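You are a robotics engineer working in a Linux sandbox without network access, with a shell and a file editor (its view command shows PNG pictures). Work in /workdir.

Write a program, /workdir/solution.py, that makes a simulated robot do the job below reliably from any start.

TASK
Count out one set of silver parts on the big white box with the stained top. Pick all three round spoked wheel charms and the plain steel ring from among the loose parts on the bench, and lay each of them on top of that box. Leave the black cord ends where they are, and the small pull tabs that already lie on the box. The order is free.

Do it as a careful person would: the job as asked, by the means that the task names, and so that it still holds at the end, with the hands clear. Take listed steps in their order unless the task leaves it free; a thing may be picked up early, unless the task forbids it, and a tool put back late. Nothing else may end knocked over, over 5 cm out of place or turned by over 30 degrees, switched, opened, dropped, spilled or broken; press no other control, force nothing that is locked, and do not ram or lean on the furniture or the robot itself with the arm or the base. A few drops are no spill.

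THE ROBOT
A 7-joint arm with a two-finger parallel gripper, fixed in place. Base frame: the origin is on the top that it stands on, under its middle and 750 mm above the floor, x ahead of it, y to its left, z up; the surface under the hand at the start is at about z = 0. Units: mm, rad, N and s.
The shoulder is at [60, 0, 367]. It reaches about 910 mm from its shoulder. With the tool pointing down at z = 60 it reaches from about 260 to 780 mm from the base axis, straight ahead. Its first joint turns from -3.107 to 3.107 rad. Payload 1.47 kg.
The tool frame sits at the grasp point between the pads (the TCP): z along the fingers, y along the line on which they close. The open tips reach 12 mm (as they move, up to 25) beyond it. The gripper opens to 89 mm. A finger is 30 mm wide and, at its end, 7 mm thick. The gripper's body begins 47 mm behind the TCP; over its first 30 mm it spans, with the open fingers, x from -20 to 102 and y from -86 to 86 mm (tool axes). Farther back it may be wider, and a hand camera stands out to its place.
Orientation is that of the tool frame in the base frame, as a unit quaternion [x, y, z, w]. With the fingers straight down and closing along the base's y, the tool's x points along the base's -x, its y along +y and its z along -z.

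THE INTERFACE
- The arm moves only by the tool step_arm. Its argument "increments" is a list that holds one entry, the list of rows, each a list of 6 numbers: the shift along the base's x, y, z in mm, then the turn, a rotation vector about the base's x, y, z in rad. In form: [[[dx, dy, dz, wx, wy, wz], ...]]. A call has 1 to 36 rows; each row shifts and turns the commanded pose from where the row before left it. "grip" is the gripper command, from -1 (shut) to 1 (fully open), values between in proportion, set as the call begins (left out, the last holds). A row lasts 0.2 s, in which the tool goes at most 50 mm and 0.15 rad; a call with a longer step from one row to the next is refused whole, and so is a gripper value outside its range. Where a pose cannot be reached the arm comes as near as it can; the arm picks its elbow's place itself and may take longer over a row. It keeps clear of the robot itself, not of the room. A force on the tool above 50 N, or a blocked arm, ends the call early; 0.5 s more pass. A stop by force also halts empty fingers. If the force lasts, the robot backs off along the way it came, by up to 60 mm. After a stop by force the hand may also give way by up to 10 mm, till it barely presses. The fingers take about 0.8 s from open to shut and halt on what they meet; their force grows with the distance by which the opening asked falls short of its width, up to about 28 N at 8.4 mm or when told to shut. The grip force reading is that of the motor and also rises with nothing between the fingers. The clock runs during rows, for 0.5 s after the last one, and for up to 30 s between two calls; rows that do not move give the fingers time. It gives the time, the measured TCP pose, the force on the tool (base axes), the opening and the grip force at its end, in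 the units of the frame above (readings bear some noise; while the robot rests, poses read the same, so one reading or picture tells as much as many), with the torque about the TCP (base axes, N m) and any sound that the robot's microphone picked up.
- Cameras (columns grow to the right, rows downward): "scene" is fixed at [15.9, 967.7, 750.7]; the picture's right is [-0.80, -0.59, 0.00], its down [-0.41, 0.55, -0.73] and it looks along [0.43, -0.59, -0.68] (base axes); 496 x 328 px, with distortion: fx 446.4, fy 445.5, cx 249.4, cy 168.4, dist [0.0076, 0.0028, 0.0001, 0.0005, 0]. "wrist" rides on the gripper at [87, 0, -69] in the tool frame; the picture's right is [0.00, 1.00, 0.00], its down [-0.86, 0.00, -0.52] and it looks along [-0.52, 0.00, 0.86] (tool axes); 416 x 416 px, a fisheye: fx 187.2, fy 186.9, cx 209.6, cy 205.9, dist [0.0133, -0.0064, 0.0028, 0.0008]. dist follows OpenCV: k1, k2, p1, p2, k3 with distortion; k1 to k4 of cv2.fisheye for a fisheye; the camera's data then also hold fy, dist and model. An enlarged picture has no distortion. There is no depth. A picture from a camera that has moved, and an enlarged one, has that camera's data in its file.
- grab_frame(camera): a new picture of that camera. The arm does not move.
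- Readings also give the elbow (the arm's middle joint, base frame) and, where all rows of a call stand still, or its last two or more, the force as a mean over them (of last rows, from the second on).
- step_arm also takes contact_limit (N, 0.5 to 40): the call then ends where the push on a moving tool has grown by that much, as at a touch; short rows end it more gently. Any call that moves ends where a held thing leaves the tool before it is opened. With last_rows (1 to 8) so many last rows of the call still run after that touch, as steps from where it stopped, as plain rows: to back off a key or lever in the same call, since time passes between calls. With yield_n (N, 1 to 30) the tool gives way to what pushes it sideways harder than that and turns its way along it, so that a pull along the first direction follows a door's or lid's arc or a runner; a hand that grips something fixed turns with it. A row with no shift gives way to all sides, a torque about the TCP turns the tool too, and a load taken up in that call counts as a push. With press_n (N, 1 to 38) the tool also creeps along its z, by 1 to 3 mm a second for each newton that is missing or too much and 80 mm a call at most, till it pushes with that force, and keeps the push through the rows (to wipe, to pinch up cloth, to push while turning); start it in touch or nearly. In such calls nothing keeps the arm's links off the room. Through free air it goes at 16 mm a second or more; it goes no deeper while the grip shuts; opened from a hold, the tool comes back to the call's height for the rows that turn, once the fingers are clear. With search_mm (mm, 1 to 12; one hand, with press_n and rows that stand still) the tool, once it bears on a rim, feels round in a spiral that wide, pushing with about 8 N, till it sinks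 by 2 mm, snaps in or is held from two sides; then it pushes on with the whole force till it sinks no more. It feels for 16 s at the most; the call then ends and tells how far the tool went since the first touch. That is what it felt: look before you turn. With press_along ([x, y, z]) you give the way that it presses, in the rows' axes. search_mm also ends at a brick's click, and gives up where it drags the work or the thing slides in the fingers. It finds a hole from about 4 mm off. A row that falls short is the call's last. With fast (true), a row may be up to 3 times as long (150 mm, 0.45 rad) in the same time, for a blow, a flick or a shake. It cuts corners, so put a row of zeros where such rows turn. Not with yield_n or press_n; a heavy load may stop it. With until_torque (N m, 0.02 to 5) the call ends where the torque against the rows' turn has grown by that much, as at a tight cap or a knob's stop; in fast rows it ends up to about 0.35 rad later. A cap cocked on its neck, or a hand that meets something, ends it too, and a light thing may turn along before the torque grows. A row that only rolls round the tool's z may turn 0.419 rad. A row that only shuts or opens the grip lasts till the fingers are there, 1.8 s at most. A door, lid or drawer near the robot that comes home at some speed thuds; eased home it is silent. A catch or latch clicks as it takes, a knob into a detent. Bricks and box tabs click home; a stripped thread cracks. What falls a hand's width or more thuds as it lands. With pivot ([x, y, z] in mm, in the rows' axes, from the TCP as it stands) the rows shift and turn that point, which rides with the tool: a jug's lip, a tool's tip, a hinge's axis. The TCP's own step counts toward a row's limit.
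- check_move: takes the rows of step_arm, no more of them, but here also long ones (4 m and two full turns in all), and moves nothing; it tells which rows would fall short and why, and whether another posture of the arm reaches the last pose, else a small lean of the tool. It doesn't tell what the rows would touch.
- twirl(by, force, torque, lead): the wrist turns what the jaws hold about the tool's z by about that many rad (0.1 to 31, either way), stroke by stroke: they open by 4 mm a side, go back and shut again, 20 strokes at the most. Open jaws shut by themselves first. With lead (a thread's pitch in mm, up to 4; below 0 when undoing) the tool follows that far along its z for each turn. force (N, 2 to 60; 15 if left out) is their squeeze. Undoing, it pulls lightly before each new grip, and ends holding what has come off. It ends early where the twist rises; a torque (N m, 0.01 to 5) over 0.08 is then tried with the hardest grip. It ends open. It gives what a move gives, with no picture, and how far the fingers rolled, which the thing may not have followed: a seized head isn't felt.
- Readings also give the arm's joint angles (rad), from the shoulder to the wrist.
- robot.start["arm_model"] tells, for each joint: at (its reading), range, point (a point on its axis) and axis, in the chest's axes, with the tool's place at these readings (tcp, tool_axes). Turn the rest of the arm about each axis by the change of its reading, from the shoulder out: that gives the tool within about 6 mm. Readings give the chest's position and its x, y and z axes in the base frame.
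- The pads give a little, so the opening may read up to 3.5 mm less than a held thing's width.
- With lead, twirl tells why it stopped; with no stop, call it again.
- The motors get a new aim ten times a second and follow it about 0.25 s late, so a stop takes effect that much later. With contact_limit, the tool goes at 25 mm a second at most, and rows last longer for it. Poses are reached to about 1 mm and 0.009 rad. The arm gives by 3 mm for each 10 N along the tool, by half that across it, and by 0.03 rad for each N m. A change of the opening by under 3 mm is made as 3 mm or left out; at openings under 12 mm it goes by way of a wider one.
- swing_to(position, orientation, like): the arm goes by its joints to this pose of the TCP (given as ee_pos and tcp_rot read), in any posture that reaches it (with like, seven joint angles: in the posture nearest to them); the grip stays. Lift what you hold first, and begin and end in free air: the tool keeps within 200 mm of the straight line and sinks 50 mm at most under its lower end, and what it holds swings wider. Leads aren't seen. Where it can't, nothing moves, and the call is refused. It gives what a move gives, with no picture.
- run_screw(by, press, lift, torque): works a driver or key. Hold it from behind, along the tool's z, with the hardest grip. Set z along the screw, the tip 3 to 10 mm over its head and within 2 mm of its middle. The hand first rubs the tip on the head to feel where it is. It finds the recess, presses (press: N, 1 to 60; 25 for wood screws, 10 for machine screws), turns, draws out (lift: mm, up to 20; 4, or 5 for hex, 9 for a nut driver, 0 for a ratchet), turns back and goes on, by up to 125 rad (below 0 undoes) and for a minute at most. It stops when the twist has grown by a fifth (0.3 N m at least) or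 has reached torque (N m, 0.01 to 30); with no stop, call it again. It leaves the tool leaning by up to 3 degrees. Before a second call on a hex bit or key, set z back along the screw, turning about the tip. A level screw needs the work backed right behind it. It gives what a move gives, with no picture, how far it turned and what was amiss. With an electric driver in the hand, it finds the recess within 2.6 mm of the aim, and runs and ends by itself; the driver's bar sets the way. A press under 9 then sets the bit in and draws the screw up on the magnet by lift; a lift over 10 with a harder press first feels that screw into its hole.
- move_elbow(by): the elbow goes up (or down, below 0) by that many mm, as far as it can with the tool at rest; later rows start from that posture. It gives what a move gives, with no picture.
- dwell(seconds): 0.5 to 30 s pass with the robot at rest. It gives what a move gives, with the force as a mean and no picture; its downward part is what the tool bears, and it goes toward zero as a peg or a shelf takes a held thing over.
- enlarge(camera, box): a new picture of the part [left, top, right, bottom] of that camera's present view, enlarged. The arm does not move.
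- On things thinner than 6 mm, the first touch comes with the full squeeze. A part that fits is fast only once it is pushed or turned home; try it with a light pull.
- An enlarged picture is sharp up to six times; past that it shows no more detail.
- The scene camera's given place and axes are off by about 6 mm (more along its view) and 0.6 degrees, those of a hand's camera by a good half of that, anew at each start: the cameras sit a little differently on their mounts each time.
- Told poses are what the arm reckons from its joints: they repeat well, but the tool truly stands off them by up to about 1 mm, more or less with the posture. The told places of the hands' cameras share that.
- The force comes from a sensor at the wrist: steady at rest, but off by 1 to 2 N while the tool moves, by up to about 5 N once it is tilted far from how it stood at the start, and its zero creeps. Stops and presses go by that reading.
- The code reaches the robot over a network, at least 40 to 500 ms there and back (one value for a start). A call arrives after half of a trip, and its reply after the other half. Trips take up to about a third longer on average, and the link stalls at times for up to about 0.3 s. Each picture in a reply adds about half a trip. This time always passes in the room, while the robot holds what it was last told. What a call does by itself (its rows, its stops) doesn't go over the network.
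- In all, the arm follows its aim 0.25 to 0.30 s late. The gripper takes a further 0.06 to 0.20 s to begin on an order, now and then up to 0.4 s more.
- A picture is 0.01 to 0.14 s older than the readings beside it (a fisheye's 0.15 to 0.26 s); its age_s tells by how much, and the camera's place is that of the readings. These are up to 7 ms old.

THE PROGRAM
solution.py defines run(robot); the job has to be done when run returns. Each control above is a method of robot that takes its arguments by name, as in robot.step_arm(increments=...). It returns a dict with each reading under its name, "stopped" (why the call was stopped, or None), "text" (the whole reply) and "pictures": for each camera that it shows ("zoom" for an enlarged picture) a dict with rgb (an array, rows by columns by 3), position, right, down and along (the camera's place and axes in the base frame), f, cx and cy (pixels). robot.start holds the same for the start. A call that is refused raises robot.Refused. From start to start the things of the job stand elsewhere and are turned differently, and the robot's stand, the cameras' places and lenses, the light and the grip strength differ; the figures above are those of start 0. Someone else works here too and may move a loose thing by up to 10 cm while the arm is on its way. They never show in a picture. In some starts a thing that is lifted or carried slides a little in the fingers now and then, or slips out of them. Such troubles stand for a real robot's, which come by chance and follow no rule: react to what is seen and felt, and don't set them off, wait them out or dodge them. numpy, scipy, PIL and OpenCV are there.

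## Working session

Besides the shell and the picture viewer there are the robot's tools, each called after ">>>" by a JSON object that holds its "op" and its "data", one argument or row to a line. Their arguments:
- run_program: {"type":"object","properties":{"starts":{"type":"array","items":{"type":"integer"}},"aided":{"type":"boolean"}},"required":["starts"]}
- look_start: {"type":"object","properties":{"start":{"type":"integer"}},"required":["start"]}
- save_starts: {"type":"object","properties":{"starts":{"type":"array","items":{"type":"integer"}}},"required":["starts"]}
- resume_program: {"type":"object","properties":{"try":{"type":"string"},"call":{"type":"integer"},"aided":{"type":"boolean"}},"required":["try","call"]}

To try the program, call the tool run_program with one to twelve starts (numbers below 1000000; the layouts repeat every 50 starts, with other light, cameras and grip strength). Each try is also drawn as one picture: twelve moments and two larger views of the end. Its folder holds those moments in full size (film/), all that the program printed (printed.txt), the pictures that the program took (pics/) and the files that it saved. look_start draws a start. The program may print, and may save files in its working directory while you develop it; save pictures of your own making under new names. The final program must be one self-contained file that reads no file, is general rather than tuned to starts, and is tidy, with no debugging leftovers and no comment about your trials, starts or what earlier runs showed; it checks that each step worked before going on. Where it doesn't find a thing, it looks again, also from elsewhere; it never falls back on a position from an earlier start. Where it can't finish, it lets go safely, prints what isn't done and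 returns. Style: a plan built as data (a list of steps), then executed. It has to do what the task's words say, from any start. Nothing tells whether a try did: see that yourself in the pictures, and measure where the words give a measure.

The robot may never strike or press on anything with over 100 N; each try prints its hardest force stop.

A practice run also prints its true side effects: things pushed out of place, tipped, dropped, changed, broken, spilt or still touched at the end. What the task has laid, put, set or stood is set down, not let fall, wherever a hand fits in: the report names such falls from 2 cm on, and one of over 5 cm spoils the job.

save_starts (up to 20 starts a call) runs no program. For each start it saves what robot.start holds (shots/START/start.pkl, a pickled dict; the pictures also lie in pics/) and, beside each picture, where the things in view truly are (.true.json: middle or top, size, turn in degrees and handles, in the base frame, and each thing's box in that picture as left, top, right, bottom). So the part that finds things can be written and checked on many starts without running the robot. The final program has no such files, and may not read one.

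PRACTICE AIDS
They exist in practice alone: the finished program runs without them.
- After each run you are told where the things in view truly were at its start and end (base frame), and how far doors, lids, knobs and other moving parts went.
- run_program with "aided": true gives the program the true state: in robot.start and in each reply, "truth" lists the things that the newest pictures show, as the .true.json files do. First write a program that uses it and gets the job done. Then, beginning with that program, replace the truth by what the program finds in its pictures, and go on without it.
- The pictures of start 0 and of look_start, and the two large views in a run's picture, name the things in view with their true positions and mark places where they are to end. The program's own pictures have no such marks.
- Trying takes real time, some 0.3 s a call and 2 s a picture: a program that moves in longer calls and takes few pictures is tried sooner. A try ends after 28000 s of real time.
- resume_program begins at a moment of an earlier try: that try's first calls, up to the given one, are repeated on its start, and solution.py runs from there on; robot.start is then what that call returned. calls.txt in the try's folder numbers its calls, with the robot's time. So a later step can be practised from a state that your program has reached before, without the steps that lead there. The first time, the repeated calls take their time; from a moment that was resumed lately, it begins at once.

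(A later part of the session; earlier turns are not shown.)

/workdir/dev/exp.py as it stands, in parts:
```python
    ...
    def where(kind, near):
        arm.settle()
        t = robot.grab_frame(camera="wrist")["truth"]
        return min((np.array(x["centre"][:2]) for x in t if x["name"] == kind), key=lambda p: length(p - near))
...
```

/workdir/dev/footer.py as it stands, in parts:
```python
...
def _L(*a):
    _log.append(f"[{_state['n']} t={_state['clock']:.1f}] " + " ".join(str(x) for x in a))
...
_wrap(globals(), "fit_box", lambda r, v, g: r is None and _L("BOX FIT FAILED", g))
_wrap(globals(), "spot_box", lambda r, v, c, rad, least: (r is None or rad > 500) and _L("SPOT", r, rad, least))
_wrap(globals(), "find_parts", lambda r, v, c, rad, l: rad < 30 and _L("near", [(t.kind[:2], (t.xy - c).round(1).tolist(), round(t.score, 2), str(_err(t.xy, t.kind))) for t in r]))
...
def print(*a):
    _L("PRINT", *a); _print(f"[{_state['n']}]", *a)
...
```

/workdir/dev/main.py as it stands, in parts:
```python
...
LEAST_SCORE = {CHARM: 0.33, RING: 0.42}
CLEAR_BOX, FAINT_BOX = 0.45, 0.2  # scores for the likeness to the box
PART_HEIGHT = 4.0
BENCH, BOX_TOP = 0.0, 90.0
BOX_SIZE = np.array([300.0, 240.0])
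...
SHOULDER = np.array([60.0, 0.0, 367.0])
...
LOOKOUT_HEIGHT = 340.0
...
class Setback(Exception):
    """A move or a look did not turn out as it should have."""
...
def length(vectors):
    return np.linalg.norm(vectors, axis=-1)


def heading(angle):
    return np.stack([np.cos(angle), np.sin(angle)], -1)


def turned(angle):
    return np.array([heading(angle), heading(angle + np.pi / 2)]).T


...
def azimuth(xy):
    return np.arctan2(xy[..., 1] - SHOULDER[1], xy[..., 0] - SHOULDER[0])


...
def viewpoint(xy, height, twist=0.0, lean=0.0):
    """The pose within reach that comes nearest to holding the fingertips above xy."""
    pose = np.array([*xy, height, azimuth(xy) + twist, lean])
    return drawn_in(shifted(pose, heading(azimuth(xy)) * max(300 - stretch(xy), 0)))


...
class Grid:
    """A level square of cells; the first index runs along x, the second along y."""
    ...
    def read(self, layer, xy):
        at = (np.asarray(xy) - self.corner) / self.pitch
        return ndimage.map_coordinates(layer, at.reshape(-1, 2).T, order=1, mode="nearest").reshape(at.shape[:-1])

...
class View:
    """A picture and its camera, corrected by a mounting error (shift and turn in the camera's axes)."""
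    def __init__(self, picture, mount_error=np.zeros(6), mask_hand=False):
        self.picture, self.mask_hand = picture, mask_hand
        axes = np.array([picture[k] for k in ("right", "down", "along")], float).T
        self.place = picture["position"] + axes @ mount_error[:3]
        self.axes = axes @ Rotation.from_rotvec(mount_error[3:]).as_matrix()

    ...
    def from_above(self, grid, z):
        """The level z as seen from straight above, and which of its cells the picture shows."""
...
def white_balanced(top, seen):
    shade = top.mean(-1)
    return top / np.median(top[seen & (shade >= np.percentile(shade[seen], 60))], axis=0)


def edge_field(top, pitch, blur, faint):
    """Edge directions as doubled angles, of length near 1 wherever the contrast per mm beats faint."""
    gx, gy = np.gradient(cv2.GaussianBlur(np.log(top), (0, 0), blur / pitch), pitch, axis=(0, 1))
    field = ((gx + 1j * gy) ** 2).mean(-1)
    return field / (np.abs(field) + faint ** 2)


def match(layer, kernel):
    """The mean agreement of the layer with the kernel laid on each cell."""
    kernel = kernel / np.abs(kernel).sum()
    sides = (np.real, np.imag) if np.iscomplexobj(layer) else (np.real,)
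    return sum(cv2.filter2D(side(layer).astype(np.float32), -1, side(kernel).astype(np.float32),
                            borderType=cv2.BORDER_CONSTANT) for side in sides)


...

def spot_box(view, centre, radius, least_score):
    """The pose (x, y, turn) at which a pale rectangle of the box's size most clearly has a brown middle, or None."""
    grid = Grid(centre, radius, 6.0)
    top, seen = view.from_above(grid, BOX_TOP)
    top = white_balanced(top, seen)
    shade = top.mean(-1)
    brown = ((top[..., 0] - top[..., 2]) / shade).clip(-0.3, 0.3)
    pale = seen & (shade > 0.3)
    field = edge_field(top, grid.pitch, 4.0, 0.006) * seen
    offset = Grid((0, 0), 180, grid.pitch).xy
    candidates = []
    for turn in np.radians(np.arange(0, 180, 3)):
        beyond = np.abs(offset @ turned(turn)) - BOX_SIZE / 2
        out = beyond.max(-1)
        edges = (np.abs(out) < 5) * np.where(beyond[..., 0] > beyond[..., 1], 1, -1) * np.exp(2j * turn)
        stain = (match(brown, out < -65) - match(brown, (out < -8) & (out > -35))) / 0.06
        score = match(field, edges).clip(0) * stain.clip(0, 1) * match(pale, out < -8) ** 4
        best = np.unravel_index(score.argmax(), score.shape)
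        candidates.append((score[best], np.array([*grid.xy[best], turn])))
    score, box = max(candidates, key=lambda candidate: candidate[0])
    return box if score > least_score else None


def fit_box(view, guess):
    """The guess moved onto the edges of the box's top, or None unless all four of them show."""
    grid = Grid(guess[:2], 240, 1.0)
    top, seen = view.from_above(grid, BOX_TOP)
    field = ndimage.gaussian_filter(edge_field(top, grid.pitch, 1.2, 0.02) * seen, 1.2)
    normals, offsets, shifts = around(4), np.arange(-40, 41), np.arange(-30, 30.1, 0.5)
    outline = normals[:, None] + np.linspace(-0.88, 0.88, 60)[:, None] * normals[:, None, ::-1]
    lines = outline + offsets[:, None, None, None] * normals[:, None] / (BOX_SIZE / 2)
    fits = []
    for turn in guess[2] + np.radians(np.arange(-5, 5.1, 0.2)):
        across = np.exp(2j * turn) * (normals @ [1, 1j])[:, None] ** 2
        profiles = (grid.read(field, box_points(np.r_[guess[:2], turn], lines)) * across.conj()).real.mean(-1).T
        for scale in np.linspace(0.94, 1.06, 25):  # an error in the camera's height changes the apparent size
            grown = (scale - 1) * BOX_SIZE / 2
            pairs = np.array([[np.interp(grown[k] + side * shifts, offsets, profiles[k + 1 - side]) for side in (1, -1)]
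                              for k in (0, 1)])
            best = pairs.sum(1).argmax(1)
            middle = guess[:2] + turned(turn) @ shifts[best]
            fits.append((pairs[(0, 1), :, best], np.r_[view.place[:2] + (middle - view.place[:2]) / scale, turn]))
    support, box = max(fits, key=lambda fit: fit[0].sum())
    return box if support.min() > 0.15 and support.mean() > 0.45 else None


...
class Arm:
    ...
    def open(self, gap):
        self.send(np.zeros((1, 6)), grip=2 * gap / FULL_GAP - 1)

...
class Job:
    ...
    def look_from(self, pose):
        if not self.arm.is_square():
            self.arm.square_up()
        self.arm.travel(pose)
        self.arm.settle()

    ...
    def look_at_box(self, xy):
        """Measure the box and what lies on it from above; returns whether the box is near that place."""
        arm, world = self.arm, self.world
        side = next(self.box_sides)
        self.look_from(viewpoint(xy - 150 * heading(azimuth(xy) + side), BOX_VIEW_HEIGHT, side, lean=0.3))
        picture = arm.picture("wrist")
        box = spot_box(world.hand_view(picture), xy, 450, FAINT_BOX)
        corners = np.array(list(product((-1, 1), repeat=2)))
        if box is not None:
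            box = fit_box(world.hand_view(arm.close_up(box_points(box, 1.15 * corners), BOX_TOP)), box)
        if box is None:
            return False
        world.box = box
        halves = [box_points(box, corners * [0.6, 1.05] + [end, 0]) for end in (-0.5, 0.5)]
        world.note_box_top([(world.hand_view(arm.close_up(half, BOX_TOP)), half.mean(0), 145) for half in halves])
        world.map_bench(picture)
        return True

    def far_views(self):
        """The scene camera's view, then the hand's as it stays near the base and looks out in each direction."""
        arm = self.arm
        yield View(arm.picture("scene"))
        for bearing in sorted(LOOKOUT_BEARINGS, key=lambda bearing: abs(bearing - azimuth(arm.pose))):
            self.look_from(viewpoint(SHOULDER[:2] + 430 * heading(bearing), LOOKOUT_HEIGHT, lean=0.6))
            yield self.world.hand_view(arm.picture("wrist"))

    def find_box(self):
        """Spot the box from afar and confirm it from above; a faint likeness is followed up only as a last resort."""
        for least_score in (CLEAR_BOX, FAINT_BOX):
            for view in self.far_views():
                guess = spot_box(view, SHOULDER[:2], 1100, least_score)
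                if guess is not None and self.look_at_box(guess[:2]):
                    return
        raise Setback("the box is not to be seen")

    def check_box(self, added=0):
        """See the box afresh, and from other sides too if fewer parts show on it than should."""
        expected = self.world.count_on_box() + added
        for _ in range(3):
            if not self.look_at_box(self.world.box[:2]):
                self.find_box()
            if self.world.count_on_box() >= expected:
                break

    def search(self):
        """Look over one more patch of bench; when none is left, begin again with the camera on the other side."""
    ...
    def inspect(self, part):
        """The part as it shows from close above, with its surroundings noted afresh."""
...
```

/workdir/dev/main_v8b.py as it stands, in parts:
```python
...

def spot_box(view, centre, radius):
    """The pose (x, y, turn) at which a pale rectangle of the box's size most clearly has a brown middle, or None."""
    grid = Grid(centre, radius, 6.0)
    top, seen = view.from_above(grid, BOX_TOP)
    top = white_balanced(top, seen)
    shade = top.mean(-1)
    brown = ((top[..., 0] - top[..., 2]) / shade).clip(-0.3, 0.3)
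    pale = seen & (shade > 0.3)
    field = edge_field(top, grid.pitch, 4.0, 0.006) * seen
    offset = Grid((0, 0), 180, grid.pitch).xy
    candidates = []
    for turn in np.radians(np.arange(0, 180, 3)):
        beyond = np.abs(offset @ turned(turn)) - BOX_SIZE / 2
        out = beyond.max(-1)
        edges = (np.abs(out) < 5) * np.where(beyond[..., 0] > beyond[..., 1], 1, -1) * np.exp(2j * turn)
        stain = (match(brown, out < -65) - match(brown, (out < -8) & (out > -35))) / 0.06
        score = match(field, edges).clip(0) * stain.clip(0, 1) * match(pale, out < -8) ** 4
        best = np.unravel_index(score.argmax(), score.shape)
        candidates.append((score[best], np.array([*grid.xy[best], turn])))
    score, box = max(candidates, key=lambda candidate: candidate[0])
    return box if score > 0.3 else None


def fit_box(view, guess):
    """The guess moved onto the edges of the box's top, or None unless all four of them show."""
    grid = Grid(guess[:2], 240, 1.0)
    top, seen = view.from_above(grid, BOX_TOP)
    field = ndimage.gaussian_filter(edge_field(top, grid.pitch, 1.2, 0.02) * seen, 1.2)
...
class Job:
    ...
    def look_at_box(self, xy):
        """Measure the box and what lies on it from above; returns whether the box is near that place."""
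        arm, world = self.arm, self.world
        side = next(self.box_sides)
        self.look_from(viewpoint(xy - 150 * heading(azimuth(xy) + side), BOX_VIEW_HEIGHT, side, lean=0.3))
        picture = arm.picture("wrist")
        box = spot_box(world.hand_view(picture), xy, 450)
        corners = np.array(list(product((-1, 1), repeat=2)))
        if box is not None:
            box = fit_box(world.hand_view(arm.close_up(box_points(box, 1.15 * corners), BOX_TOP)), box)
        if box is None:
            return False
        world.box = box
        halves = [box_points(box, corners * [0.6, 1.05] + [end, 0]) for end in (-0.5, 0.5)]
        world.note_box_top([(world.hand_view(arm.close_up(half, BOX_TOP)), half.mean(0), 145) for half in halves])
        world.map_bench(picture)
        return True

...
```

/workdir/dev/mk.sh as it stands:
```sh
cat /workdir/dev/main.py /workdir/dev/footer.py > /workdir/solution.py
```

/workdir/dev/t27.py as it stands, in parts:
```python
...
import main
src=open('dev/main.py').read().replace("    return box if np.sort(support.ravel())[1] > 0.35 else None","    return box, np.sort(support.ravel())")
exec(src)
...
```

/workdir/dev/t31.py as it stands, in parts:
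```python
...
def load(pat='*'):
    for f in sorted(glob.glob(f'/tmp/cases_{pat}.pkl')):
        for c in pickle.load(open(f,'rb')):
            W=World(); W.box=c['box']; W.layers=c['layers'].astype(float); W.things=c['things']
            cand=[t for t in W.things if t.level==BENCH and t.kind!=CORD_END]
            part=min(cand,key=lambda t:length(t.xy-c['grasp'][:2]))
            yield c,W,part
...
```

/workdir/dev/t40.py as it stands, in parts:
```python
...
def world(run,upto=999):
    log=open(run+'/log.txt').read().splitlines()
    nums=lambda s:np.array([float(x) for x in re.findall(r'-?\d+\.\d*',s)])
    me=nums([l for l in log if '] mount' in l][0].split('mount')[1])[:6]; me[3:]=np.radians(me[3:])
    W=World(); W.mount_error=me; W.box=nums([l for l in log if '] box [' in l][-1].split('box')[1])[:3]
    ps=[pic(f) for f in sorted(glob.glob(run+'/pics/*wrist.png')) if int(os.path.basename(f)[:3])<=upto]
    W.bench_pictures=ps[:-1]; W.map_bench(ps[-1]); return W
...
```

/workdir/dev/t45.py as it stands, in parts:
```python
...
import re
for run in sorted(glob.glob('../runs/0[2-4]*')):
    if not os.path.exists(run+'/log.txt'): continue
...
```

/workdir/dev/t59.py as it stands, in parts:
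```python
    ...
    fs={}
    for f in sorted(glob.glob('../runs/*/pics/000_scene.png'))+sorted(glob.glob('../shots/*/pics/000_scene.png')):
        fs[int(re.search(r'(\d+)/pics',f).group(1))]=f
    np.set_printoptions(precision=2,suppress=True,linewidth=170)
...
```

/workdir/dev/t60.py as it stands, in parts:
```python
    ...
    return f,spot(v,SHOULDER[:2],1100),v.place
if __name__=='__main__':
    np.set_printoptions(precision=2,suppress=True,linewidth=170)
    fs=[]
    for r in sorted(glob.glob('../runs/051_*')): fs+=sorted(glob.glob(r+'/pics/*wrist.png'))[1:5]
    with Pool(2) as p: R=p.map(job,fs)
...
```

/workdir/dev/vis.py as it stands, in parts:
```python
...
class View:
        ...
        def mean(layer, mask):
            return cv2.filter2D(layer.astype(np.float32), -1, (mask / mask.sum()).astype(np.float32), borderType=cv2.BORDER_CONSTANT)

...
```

View /workdir/dev/m1.png

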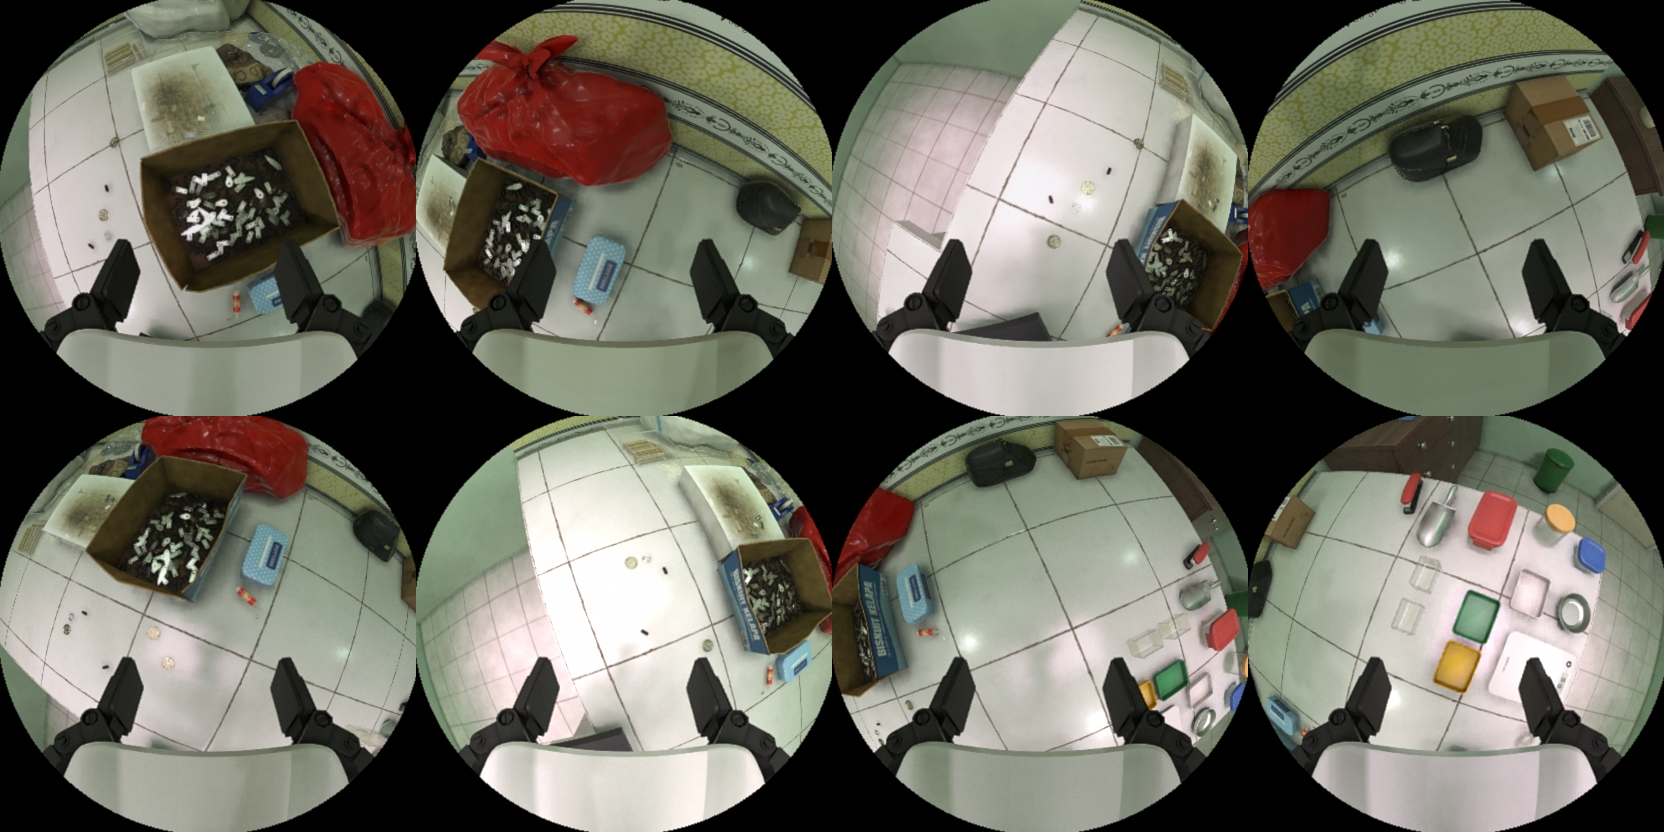

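View /workdir/runs/051_start305/film.png

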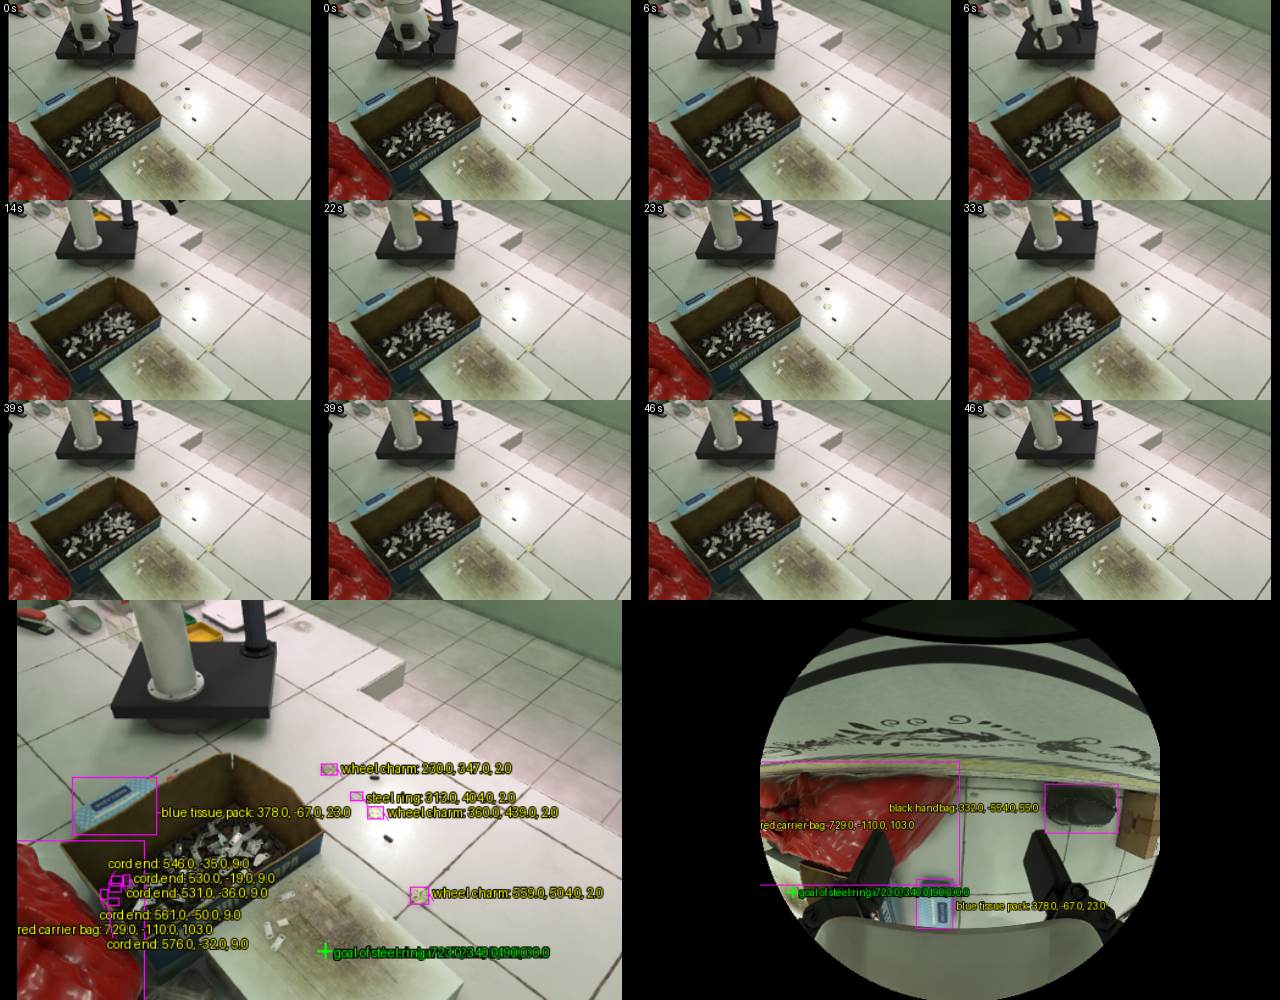

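```bash
cd /workdir/dev; cat > t61.py <<'E'
from main import *; from ds import *
import os,sys,pickle
from multiprocessing import Pool
cv2.setNumThreads(1)
TRUE=np.array([[671,651],[723,340],[935,-14],[751,-171.]])
def feats(view, centre, radius):
    grid = Grid(centre, radius, 6.0)
    top, seen = view.from_above(grid, BOX_TOP)
    top = white_balanced(top, seen)
    shade = top.mean(-1)
    brown = ((top[..., 0] - top[..., 2]) / shade).clip(-0.3, 0.3)
    pale = seen & (shade > 0.3)
    tint=length(top/shade[...,None]-1)
    field = edge_field(top, grid.pitch, 4.0, 0.006) * seen
    rough=length(np.stack(np.gradient(np.log(shade)),-1))
    offset = Grid((0, 0), 180, grid.pitch).xy
    best=np.zeros(seen.shape); T=np.zeros(seen.shape)
    for turn in np.radians(np.arange(0, 180, 3)):
        beyond = np.abs(offset @ turned(turn)) - BOX_SIZE / 2
        out = beyond.max(-1)
        edges = (np.abs(out) < 5) * np.where(beyond[..., 0] > beyond[..., 1], 1, -1) * np.exp(2j * turn)
        stain = (match(brown, out < -65) - match(brown, (out < -8) & (out > -35))) / 0.06
        score=match(field, edges).clip(0)*stain.clip(0,1)*match(pale, out < -8) ** 4
        T[score>best]=turn; best=np.maximum(best,score)
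    res=[]
    for _ in range(4):
        k=np.unravel_index(best.argmax(),best.shape); xy=grid.xy[k]
        out=(np.abs((grid.xy-xy)@turned(T[k]))-BOX_SIZE/2).max(-1)
        rim=(out<-8)&(out>-35)&seen; mid=(out<-65)&seen; al=(out<-8)&seen
        if best[k]>0.12:
            res.append((best[k],xy,dict(rimtint=tint[rim].mean(),rimt15=(tint[rim]<0.15).mean(),t2=(tint[al]<0.2).mean(),t3=(tint[al]<0.3).mean(),rimbrown=brown[rim].mean(),midbrown=brown[mid].mean(),rimshade=shade[rim].mean(),midshade=shade[mid].mean(),rough=rough[al].mean(),sm=(rough[al]<0.15).mean())))
        best[length(grid.xy-xy)<170]=0
    return res
def job(f):
    return f,feats(View(pic(f),mask_hand='wrist' in f),SHOULDER[:2],1100)
if __name__=='__main__':
    fs={}
    for f in sorted(glob.glob('../runs/*/pics/000_scene.png'))+sorted(glob.glob('../shots/*/pics/000_scene.png')):
        fs[int(re.search(r'(\d+)/pics',f).group(1))]=f
    fs=[fs[k] for k in sorted(fs)]
    for r in sorted(glob.glob('../runs/051_*')): fs+=sorted(glob.glob(r+'/pics/*wrist.png'))[1:]
    with Pool(2) as p: R=p.map(job,fs)
    pickle.dump(R,open('boxfeat.pkl','wb'))
E
time python3 t61.py; cat > t62.py <<'E'
import pickle,numpy as np,re
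np.set_printoptions(precision=2,suppress=True,linewidth=200)
R=pickle.load(open('boxfeat.pkl','rb'))
TRUE=np.array([[671,651],[723,340],[935,-14],[751,-171.]])
lay={}
for f,res in R:
    n=int(re.search(r'(\d+)/pics',f).group(1))%50
    if 'scene' in f and res and res[0][0]>0.4: lay.setdefault(n,[]).append(res[0][1])
box={n:TRUE[np.linalg.norm(TRUE-np.median(v,0),axis=1).argmin()] for n,v in lay.items()}
print({n:round(float(np.linalg.norm(box[n]-np.median(v,0)))) for n,v in lay.items()})
T=[];F=[]
for f,res in R:
    n=int(re.search(r'(\d+)/pics',f).group(1))%50
    for s,xy,d in res:
        e=np.linalg.norm(xy-box[n]); row=(f,s,xy,d)
        if e<90: T.append(row)
        elif e>260 and s>0.2: F.append(row)
print(len(T),len(F))
for k in T[0][3]:
    print(k.ljust(9),'true',np.percentile([r[3][k] for r in T],[0,2,10,50,90,98,100]),'false',np.percentile([r[3][k] for r in F],[0,2,10,50,90,98,100]))
for f,s,xy,d in sorted(F,key=lambda r:-r[1])[:30]: print(f[3:].replace('/pics',''),round(s,2),xy,np.array(list(d.values())))
E
python3 t62.py
```

```text
{0: 9, 1: 17, 2: 1, 3: 5, 4: 9, 5: 5, 6: 34, 7: 7, 8: 5, 9: 18, 10: 1, 11: 5, 12: 9, 13: 7, 14: 33, 15: 23, 16: 7, 17: 12, 18: 11, 19: 13, 20: 14, 21: 11, 22: 17, 23: 49, 24: 38, 25: 31, 26: 5, 27: 1, 28: 6, 29: 42, 30: 8, 31: 18, 32: 5, 33: 47, 34: 3, 35: 43, 36: 21, 37: 11, 38: 46, 39: 47, 40: 15, 41: 10, 42: 50, 43: 4, 44: 8, 45: 13, 46: 13, 47: 15, 48: 7, 49: 26}
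151 333
rimtint   true [0.04 0.04 0.05 0.07 0.1  0.11 0.11] false [0.02 0.04 0.06 0.11 0.23 0.8  0.9 ]
rimt15    true [0.87 0.88 0.91 0.97 0.99 1.   1.  ] false [0.12 0.16 0.36 0.82 0.98 1.   1.  ]
t2        true [0.75 0.77 0.82 0.91 0.97 1.   1.  ] false [0.05 0.07 0.35 0.84 0.97 1.   1.  ]
t3        true [0.98 0.99 1.   1.   1.   1.   1.  ] false [0.06 0.07 0.58 0.94 1.   1.   1.  ]
rimbrown  true [-0.02 -0.01  0.01  0.04  0.07  0.09  0.1 ] false [-0.12 -0.1  -0.06  0.03  0.17  0.23  0.26]
midbrown  true [0.1  0.13 0.16 0.2  0.22 0.24 0.25] false [-0.07 -0.05 -0.01  0.11  0.27  0.3   0.3 ]
rimshade  true [0.76 0.8  0.84 0.91 1.08 1.17 1.26] false [0.39 0.43 0.51 0.76 0.93 1.03 1.15]
midshade  true [0.53 0.56 0.58 0.65 0.77 0.83 0.92] false [0.39 0.41 0.51 0.77 0.99 1.12 1.25]
rough     true [0.05 0.05 0.05 0.06 0.07 0.07 0.08] false [0.02 0.03 0.04 0.08 0.12 0.14 0.16]
sm        true [0.87 0.9  0.91 0.94 0.96 0.97 0.98] false [0.65 0.7  0.75 0.85 0.94 0.97 0.99]
runs/051_start305/016_wrist.png 0.7 [  88. -764.] [0.17 0.5  0.34 0.78 0.15 0.26 0.69 0.62 0.1  0.76]
runs/051_start1405/019_wrist.png 0.69 [  82. -764.] [0.16 0.51 0.34 0.79 0.15 0.26 0.68 0.62 0.09 0.76]
runs/051_start305/020_wrist.png 0.69 [  88. -764.] [0.17 0.5  0.34 0.74 0.14 0.26 0.69 0.62 0.1  0.75]
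runs/051_start1055/023_wrist.png 0.69 [  82. -764.] [0.17 0.51 0.36 0.82 0.14 0.26 0.73 0.67 0.08 0.78]
runs/051_start1405/015_wrist.png 0.69 [  82. -764.] [0.17 0.51 0.34 0.77 0.15 0.26 0.68 0.62 0.09 0.76]
runs/051_start1055/019_wrist.png 0.69 [  82. -764.] [0.16 0.52 0.36 0.82 0.14 0.26 0.73 0.67 0.08 0.77]
runs/051_start305/020_wrist.png 0.55 [ 646. -686.] [0.12 0.78 0.83 0.96 0.08 0.15 0.77 0.83 0.08 0.91]
runs/051_start305/016_wrist.png 0.54 [ 646. -686.] [0.12 0.78 0.84 0.97 0.08 0.15 0.77 0.83 0.08 0.91]
runs/051_start0/020_wrist.png 0.53 [ 310. -650.] [0.12 0.87 0.77 0.79 0.04 0.09 1.03 0.84 0.1  0.77]
runs/051_start1405/019_wrist.png 0.53 [ 658. -710.] [0.12 0.79 0.87 0.98 0.08 0.14 0.8  0.87 0.1  0.87]
runs/051_start0/016_wrist.png 0.53 [ 310. -650.] [0.12 0.87 0.77 0.79 0.04 0.09 1.03 0.84 0.1  0.78]
runs/051_start1405/015_wrist.png 0.53 [ 658. -710.] [0.12 0.79 0.87 0.98 0.08 0.15 0.8  0.87 0.1  0.87]
runs/051_start1055/019_wrist.png 0.51 [ 640. -686.] [0.1  0.85 0.89 0.99 0.08 0.14 0.74 0.83 0.07 0.91]
runs/051_start1055/023_wrist.png 0.51 [ 664. -704.] [0.12 0.8  0.9  0.99 0.07 0.14 0.77 0.85 0.08 0.89]
runs/051_start305/029_wrist.png 0.5 [ 706. -656.] [0.09 0.77 0.91 0.98 0.03 0.09 0.91 1.01 0.09 0.89]
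runs/051_start305/029_wrist.png 0.5 [ 904. -452.] [0.09 0.8  0.9  0.98 0.06 0.14 0.81 0.86 0.1  0.87]
runs/051_start305/008_wrist.png 0.5 [ 706. -656.] [0.09 0.76 0.91 0.98 0.03 0.09 0.9  1.01 0.09 0.9 ]
shots/1052/000_scene.png 0.5 [-380. -908.] [0.16 0.53 0.95 1.   0.09 0.16 0.46 0.42 0.04 0.97]
runs/051_start1405/019_wrist.png 0.5 [ 514. -812.] [0.11 0.79 0.85 0.97 0.09 0.16 0.82 0.94 0.09 0.89]
runs/051_start1405/012_wrist.png 0.5 [ 946. -410.] [0.12 0.68 0.88 0.98 0.06 0.13 0.82 0.93 0.1  0.87]
runs/051_start305/008_wrist.png 0.5 [ 904. -452.] [0.09 0.81 0.9  0.99 0.06 0.14 0.8  0.86 0.1  0.88]
runs/051_start1405/015_wrist.png 0.49 [ 514. -812.] [0.11 0.78 0.84 0.96 0.09 0.16 0.82 0.94 0.09 0.89]
runs/051_start305/016_wrist.png 0.49 [ 478. -860.] [0.12 0.75 0.83 0.96 0.1  0.16 0.85 0.92 0.08 0.93]
runs/051_start1405/028_wrist.png 0.49 [ 946. -410.] [0.12 0.67 0.88 0.98 0.06 0.13 0.82 0.93 0.1  0.87]
runs/051_start1055/011_wrist.png 0.49 [ 904. -452.] [0.11 0.74 0.93 0.99 0.03 0.13 0.78 0.86 0.08 0.86]
runs/051_start1004/026_wrist.png 0.48 [ 298. -668.] [0.09 0.9  0.79 0.8  0.03 0.11 0.95 0.82 0.1  0.76]
runs/051_start1405/028_wrist.png 0.48 [ 688. -644.] [0.08 0.88 0.92 0.98 0.04 0.1  0.85 0.99 0.09 0.89]
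runs/051_start1055/032_wrist.png 0.48 [ 892. -464.] [0.09 0.83 0.95 1.   0.01 0.13 0.78 0.86 0.08 0.86]
runs/051_start1055/032_wrist.png 0.47 [ 694. -626.] [ 0.08  0.83  0.95  0.99 -0.    0.09  0.85  0.99  0.07  0.88]
runs/051_start1055/011_wrist.png 0.47 [ 694. -626.] [0.08 0.84 0.94 0.99 0.   0.09 0.85 0.99 0.07 0.87]
real	6m2.691s
user	10m47.885s
sys	0m2.260s
```

```bash
cd /workdir/dev; cat >> t62.py <<'E'
print()
def re_(r,a,b):
    f,s,xy,d=r
    st=(d['midbrown']-d['rimbrown']); s=s/min(1,max(st/0.06,1e-3))*np.clip(st/a,0,1)
    return s*d['t3']**4*np.clip((d['rimshade']-d['midshade'])/b,0,1)
print('dark',np.percentile([r[3]['rimshade']-r[3]['midshade'] for r in T],[0,2,10,50,90]),'brown',np.percentile([r[3]['midbrown']-r[3]['rimbrown'] for r in T],[0,2,10,50,90]))
for a,b in ((0.06,0.1),(0.1,0.15),(0.12,0.2)):
    t=sorted((re_(r,a,b),r[0][3:]) for r in T); fl=sorted(((re_(r,a,b),r[0][3:],r[2]) for r in F),key=lambda x:-x[0])
    print(a,b,'true low',[(round(float(x[0]),2),x[1]) for x in t[:8]]); print('   false high',[(round(float(x[0]),2),x[1],x[2]) for x in fl[:8]])
E
python3 t62.py | tail -8
```

```text
dark [0.12 0.17 0.2  0.28 0.34] brown [0.08 0.1  0.13 0.16 0.17]
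0.06 0.1 true low [(0.24, 'runs/051_start305/pics/000_scene.png'), (0.3, 'shots/1055/pics/000_scene.png'), (0.34, 'shots/1405/pics/000_scene.png'), (0.41, 'runs/024_start65/pics/000_scene.png'), (0.42, 'runs/044_start45/pics/000_scene.png'), (0.44, 'runs/051_start1405/pics/005_wrist.png'), (0.44, 'runs/041_start211/pics/000_scene.png'), (0.46, 'runs/051_start1055/pics/015_wrist.png')]
   false high [(0.3, 'shots/1405/pics/000_scene.png', array([-344.,  262.])), (0.28, 'runs/049_start306/pics/000_scene.png', array([520., 940.])), (0.28, 'runs/045_start42/pics/000_scene.png', array([-14., 514.])), (0.27, 'runs/036_start30/pics/000_scene.png', array([-512.,  178.])), (0.27, 'runs/036_start33/pics/000_scene.png', array([-428.,  232.])), (0.27, 'shots/1055/pics/000_scene.png', array([-542.,  196.])), (0.27, 'shots/1058/pics/000_scene.png', array([-374., -494.])), (0.26, 'shots/18/pics/000_scene.png', array([ 808., -506.]))]
0.1 0.15 true low [(0.2, 'shots/1055/pics/000_scene.png'), (0.24, 'runs/051_start305/pics/000_scene.png'), (0.34, 'shots/1405/pics/000_scene.png'), (0.41, 'runs/024_start65/pics/000_scene.png'), (0.42, 'runs/044_start45/pics/000_scene.png'), (0.44, 'runs/051_start1405/pics/005_wrist.png'), (0.44, 'runs/041_start211/pics/000_scene.png'), (0.46, 'runs/051_start1055/pics/015_wrist.png')]
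   false high [(0.24, 'shots/1058/pics/000_scene.png', array([-374., -494.])), (0.18, 'shots/1405/pics/000_scene.png', array([-344.,  262.])), (0.18, 'runs/049_start306/pics/000_scene.png', array([520., 940.])), (0.17, 'runs/045_start49/pics/000_scene.png', array([-314., -494.])), (0.17, 'runs/045_start42/pics/000_scene.png', array([-14., 514.])), (0.17, 'runs/036_start33/pics/000_scene.png', array([-290., -482.])), (0.16, 'runs/051_start1004/pics/018_wrist.png', array([ 760., -548.])), (0.14, 'runs/051_start1004/pics/026_wrist.png', array([ 298., -668.]))]
0.12 0.2 true low [(0.12, 'shots/1055/pics/000_scene.png'), (0.23, 'runs/051_start305/pics/000_scene.png'), (0.34, 'shots/1405/pics/000_scene.png'), (0.36, 'runs/051_start1004/pics/005_wrist.png'), (0.37, 'runs/051_start1004/pics/037_wrist.png'), (0.41, 'runs/024_start65/pics/000_scene.png'), (0.42, 'runs/044_start45/pics/000_scene.png'), (0.42, 'runs/051_start0/pics/005_wrist.png')]
   false high [(0.17, 'runs/036_start33/pics/000_scene.png', array([-290., -482.])), (0.16, 'shots/1058/pics/000_scene.png', array([-374., -494.])), (0.14, 'runs/045_start42/pics/000_scene.png', array([-14., 514.])), (0.13, 'runs/045_start49/pics/000_scene.png', array([-314., -494.])), (0.13, 'shots/1405/pics/000_scene.png', array([-344.,  262.])), (0.11, 'runs/036_start30/pics/000_scene.png', array([ 58., 520.])), (0.11, 'runs/049_start306/pics/000_scene.png', array([520., 940.])), (0.11, 'runs/051_start1004/pics/018_wrist.png', array([ 292., -650.]))]
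```

```bash
cd /workdir; python3 - <<'E'
s=open('dev/main.py').read()
def rep(a,b):
    global s
    assert s.count(a)==1,a
    s=s.replace(a,b)
rep("CLEAR_BOX, FAINT_BOX = 0.45, 0.2  # scores for the likeness to the box\n","")
rep("xy, 450, FAINT_BOX)","xy, 450)")
a=s.index("def spot_box("); b=s.index("def fit_box(")
s=s[:a]+'''def spot_box(view, centre, radius):
    """The pose (x, y, turn) of a white rectangle of the box's size with a darker, brownish middle, or None."""
    grid = Grid(centre, radius, 6.0)
    top, seen = view.from_above(grid, BOX_TOP)
    top = white_balanced(top, seen)
    shade = top.mean(-1)
    tint = top / shade[..., None] - 1
    brown = (tint[..., 0] - tint[..., 2]).clip(-0.3, 0.3)
    pale = seen & (shade > 0.3) & (length(tint) < 0.33)
    field = edge_field(top, grid.pitch, 4.0, 0.006) * seen
    offset = Grid((0, 0), 180, grid.pitch).xy
    candidates = []
    for turn in np.radians(np.arange(0, 180, 3)):
        beyond = np.abs(offset @ turned(turn)) - BOX_SIZE / 2
        out = beyond.max(-1)
        edges = (np.abs(out) < 5) * np.where(beyond[..., 0] > beyond[..., 1], 1, -1) * np.exp(2j * turn)
        middle, rim = out < -65, (out < -8) & (out > -35)
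        contrast = middle / middle.sum() - rim / rim.sum()
        stain = (match(brown, contrast) / 0.05).clip(0, 1) * (match(shade, -contrast) / 0.075).clip(0, 1)
        score = match(field, edges).clip(0) * stain * match(pale, out < -8) ** 4
        best = np.unravel_index(score.argmax(), score.shape)
        candidates.append((score[best], np.array([*grid.xy[best], turn])))
    score, box = max(candidates, key=lambda candidate: candidate[0])
    return box if score > 0.35 else None


'''+s[b:]
a=s.index("    def find_box(self):"); b=s.index("    def check_box(")
s=s[:a]+'''    def find_box(self):
        """Spot the box from afar and confirm it from above."""
        for view in self.far_views():
            guess = spot_box(view, SHOULDER[:2], 1100)
            if guess is not None and self.look_at_box(guess[:2]):
                return
        raise Setback("the box is not to be seen")

'''+s[b:]
open('dev/main.py','w').write(s)
f=open('dev/footer.py').read()
f=f.replace('lambda r, v, c, rad, least: (r is None or rad > 500) and _L("SPOT", r, rad, least))','lambda r, v, c, rad: (r is None or rad > 500) and _L("SPOT", r, rad))')
open('dev/footer.py','w').write(f)
E
cd dev; cat > t63.py <<'E'
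import main, inspect
from main import *; from ds import *
import os,sys,pickle,random
from multiprocessing import Pool
cv2.setNumThreads(1)
src=inspect.getsource(main.spot_box).replace("return box if score > 0.35 else None","return score, box")
exec(src,globals())
TRUE=np.array([[671,651],[723,340],[935,-14],[751,-171.]])
def job(a):
    f,kind=a; p=pic(f); v=View(p,mask_hand='wrist' in f)
    if kind=='above':
        c=TRUE[length(TRUE-v.place[:2]-150*heading(azimuth(v.place))).argmin()]
        s,b=spot_box(v,c,450)
    else: s,b=spot_box(v,SHOULDER[:2],1100)
    return f,kind,s,b,length(TRUE-b[:2]).min()
if __name__=='__main__':
    fs={}; above={}
    for f in sorted(glob.glob('../runs/*/pics/000_scene.png'))+sorted(glob.glob('../shots/*/pics/000_scene.png')):
        fs[int(re.search(r'(\d+)/pics',f).group(1))]=f
    jobs=[(fs[k],'scene') for k in sorted(fs)]
    for r in sorted(glob.glob('../runs/051_*')): jobs+=[(f,'out') for f in sorted(glob.glob(r+'/pics/*wrist.png'))[1:5]]
    for r in sorted(glob.glob('../runs/0[2-4]*')):
        L=[]
        for f in sorted(glob.glob(r+'/pics/*wrist.png'))[1:]:
            c=json.load(open(f[:-4]+'.json'))
            if 405<c['position'][2]<425 and abs(c['along'][2])>0.96: L.append(f)
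        if len(L)>2: above[int(r.split('start')[1])]=[L[0],L[1],L[-1]]
    jobs+=[(f,'above') for k in above for f in above[k]]
    with Pool(2) as p: R=p.map(job,jobs,chunksize=4)
    np.set_printoptions(precision=2,suppress=True,linewidth=170)
    for kind in ('scene','out','above'):
        t=sorted([r for r in R if r[1]==kind and r[4]<90],key=lambda r:r[2]); fl=sorted([r for r in R if r[1]==kind and r[4]>=90],key=lambda r:-r[2])
        print(kind,len(t),len(fl))
        for r in t[:7]: print('  true',r[0],round(r[2],2),r[3],round(r[4]))
        for r in fl[:6]: print('  FALSE',r[0],round(r[2],2),r[3],round(r[4]))
E
time python3 t63.py
```

```text
scene 125 0
  true ../runs/051_start305/pics/000_scene.png 0.24 [700.   382.     0.79] 48
  true ../shots/1055/pics/000_scene.png 0.29 [676.  334.    2.3] 47
  true ../shots/1405/pics/000_scene.png 0.34 [682.  340.    2.3] 41
  true ../runs/024_start65/pics/000_scene.png 0.41 [682.  334.    2.3] 41
  true ../runs/044_start45/pics/000_scene.png 0.42 [646.   628.     3.09] 34
  true ../runs/041_start211/pics/000_scene.png 0.44 [640.   640.     3.09] 33
  true ../runs/036_start39/pics/000_scene.png 0.47 [676.  346.    2.3] 47
out 16 16
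  true ../runs/051_start1405/pics/005_wrist.png 0.44 [730.   346.     0.73] 9
  true ../runs/051_start1055/pics/015_wrist.png 0.46 [730.   352.     0.73] 14
  true ../runs/051_start305/pics/012_wrist.png 0.46 [730.   346.     0.73] 9
  true ../runs/051_start34/pics/012_wrist.png 0.53 [ 760.   -164.      3.09] 11
  true ../runs/051_start1004/pics/005_wrist.png 0.57 [676.   688.     1.47] 37
  true ../runs/051_start34/pics/008_wrist.png 0.6 [ 754.   -176.      3.09] 6
  true ../runs/051_start0/pics/005_wrist.png 0.6 [670.   694.     1.52] 43
  FALSE ../runs/051_start1055/pics/019_wrist.png 0.28 [ 112.   -734.      0.79] 852
  FALSE ../runs/051_start305/pics/016_wrist.png 0.27 [ 112.   -740.      0.79] 856
  FALSE ../runs/051_start1405/pics/015_wrist.png 0.25 [ 124.   -722.      0.79] 835
  FALSE ../runs/051_start1004/pics/018_wrist.png 0.23 [ 760.   -548.      1.57] 377
  FALSE ../runs/051_start0/pics/016_wrist.png 0.17 [ 286. -650.    0.] 668
  FALSE ../runs/051_start34/pics/005_wrist.png 0.13 [-134. -722.    0.] 1043
above 273 0
  true ../runs/040_start40/pics/221_wrist.png 0.35 [657.   370.     2.36] 72
  true ../runs/037_start44/pics/058_wrist.png 0.59 [665.   645.     1.52] 8
  true ../runs/024_start51/pics/059_wrist.png 0.61 [665.   651.     1.52] 6
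  true ../runs/036_start34/pics/186_wrist.png 0.61 [ 751.   -171.      3.09] 0
  true ../runs/024_start51/pics/005_wrist.png 0.61 [671.   651.     1.52] 0
  true ../runs/041_start200/pics/177_wrist.png 0.62 [671.   651.     1.52] 0
  true ../runs/036_start34/pics/005_wrist.png 0.63 [ 751.   -171.      3.09] 0
real	6m21.188s
user	11m59.009s
sys	0m2.111s
```

```bash
cd /workdir; sed -i 's/return box if score > 0.35 else None/return box if score > 0.38 else None/' dev/main.py; cat > dev/h_box.py <<'E'


def run(robot):
    job = Job(robot)
    job.look_from(viewpoint(SHOULDER[:2] + 430 * heading(-1.2), LOOKOUT_HEIGHT, lean=0.6))
    real = job.far_views
    job.far_views = lambda: islice(real(), 1, None)
    job.find_box()
    print("box", job.world.box.round(2).tolist(), job.arm.reading["clock"])
E
cat dev/main.py dev/h_box.py > solution.py
```

```text
(no output)
```

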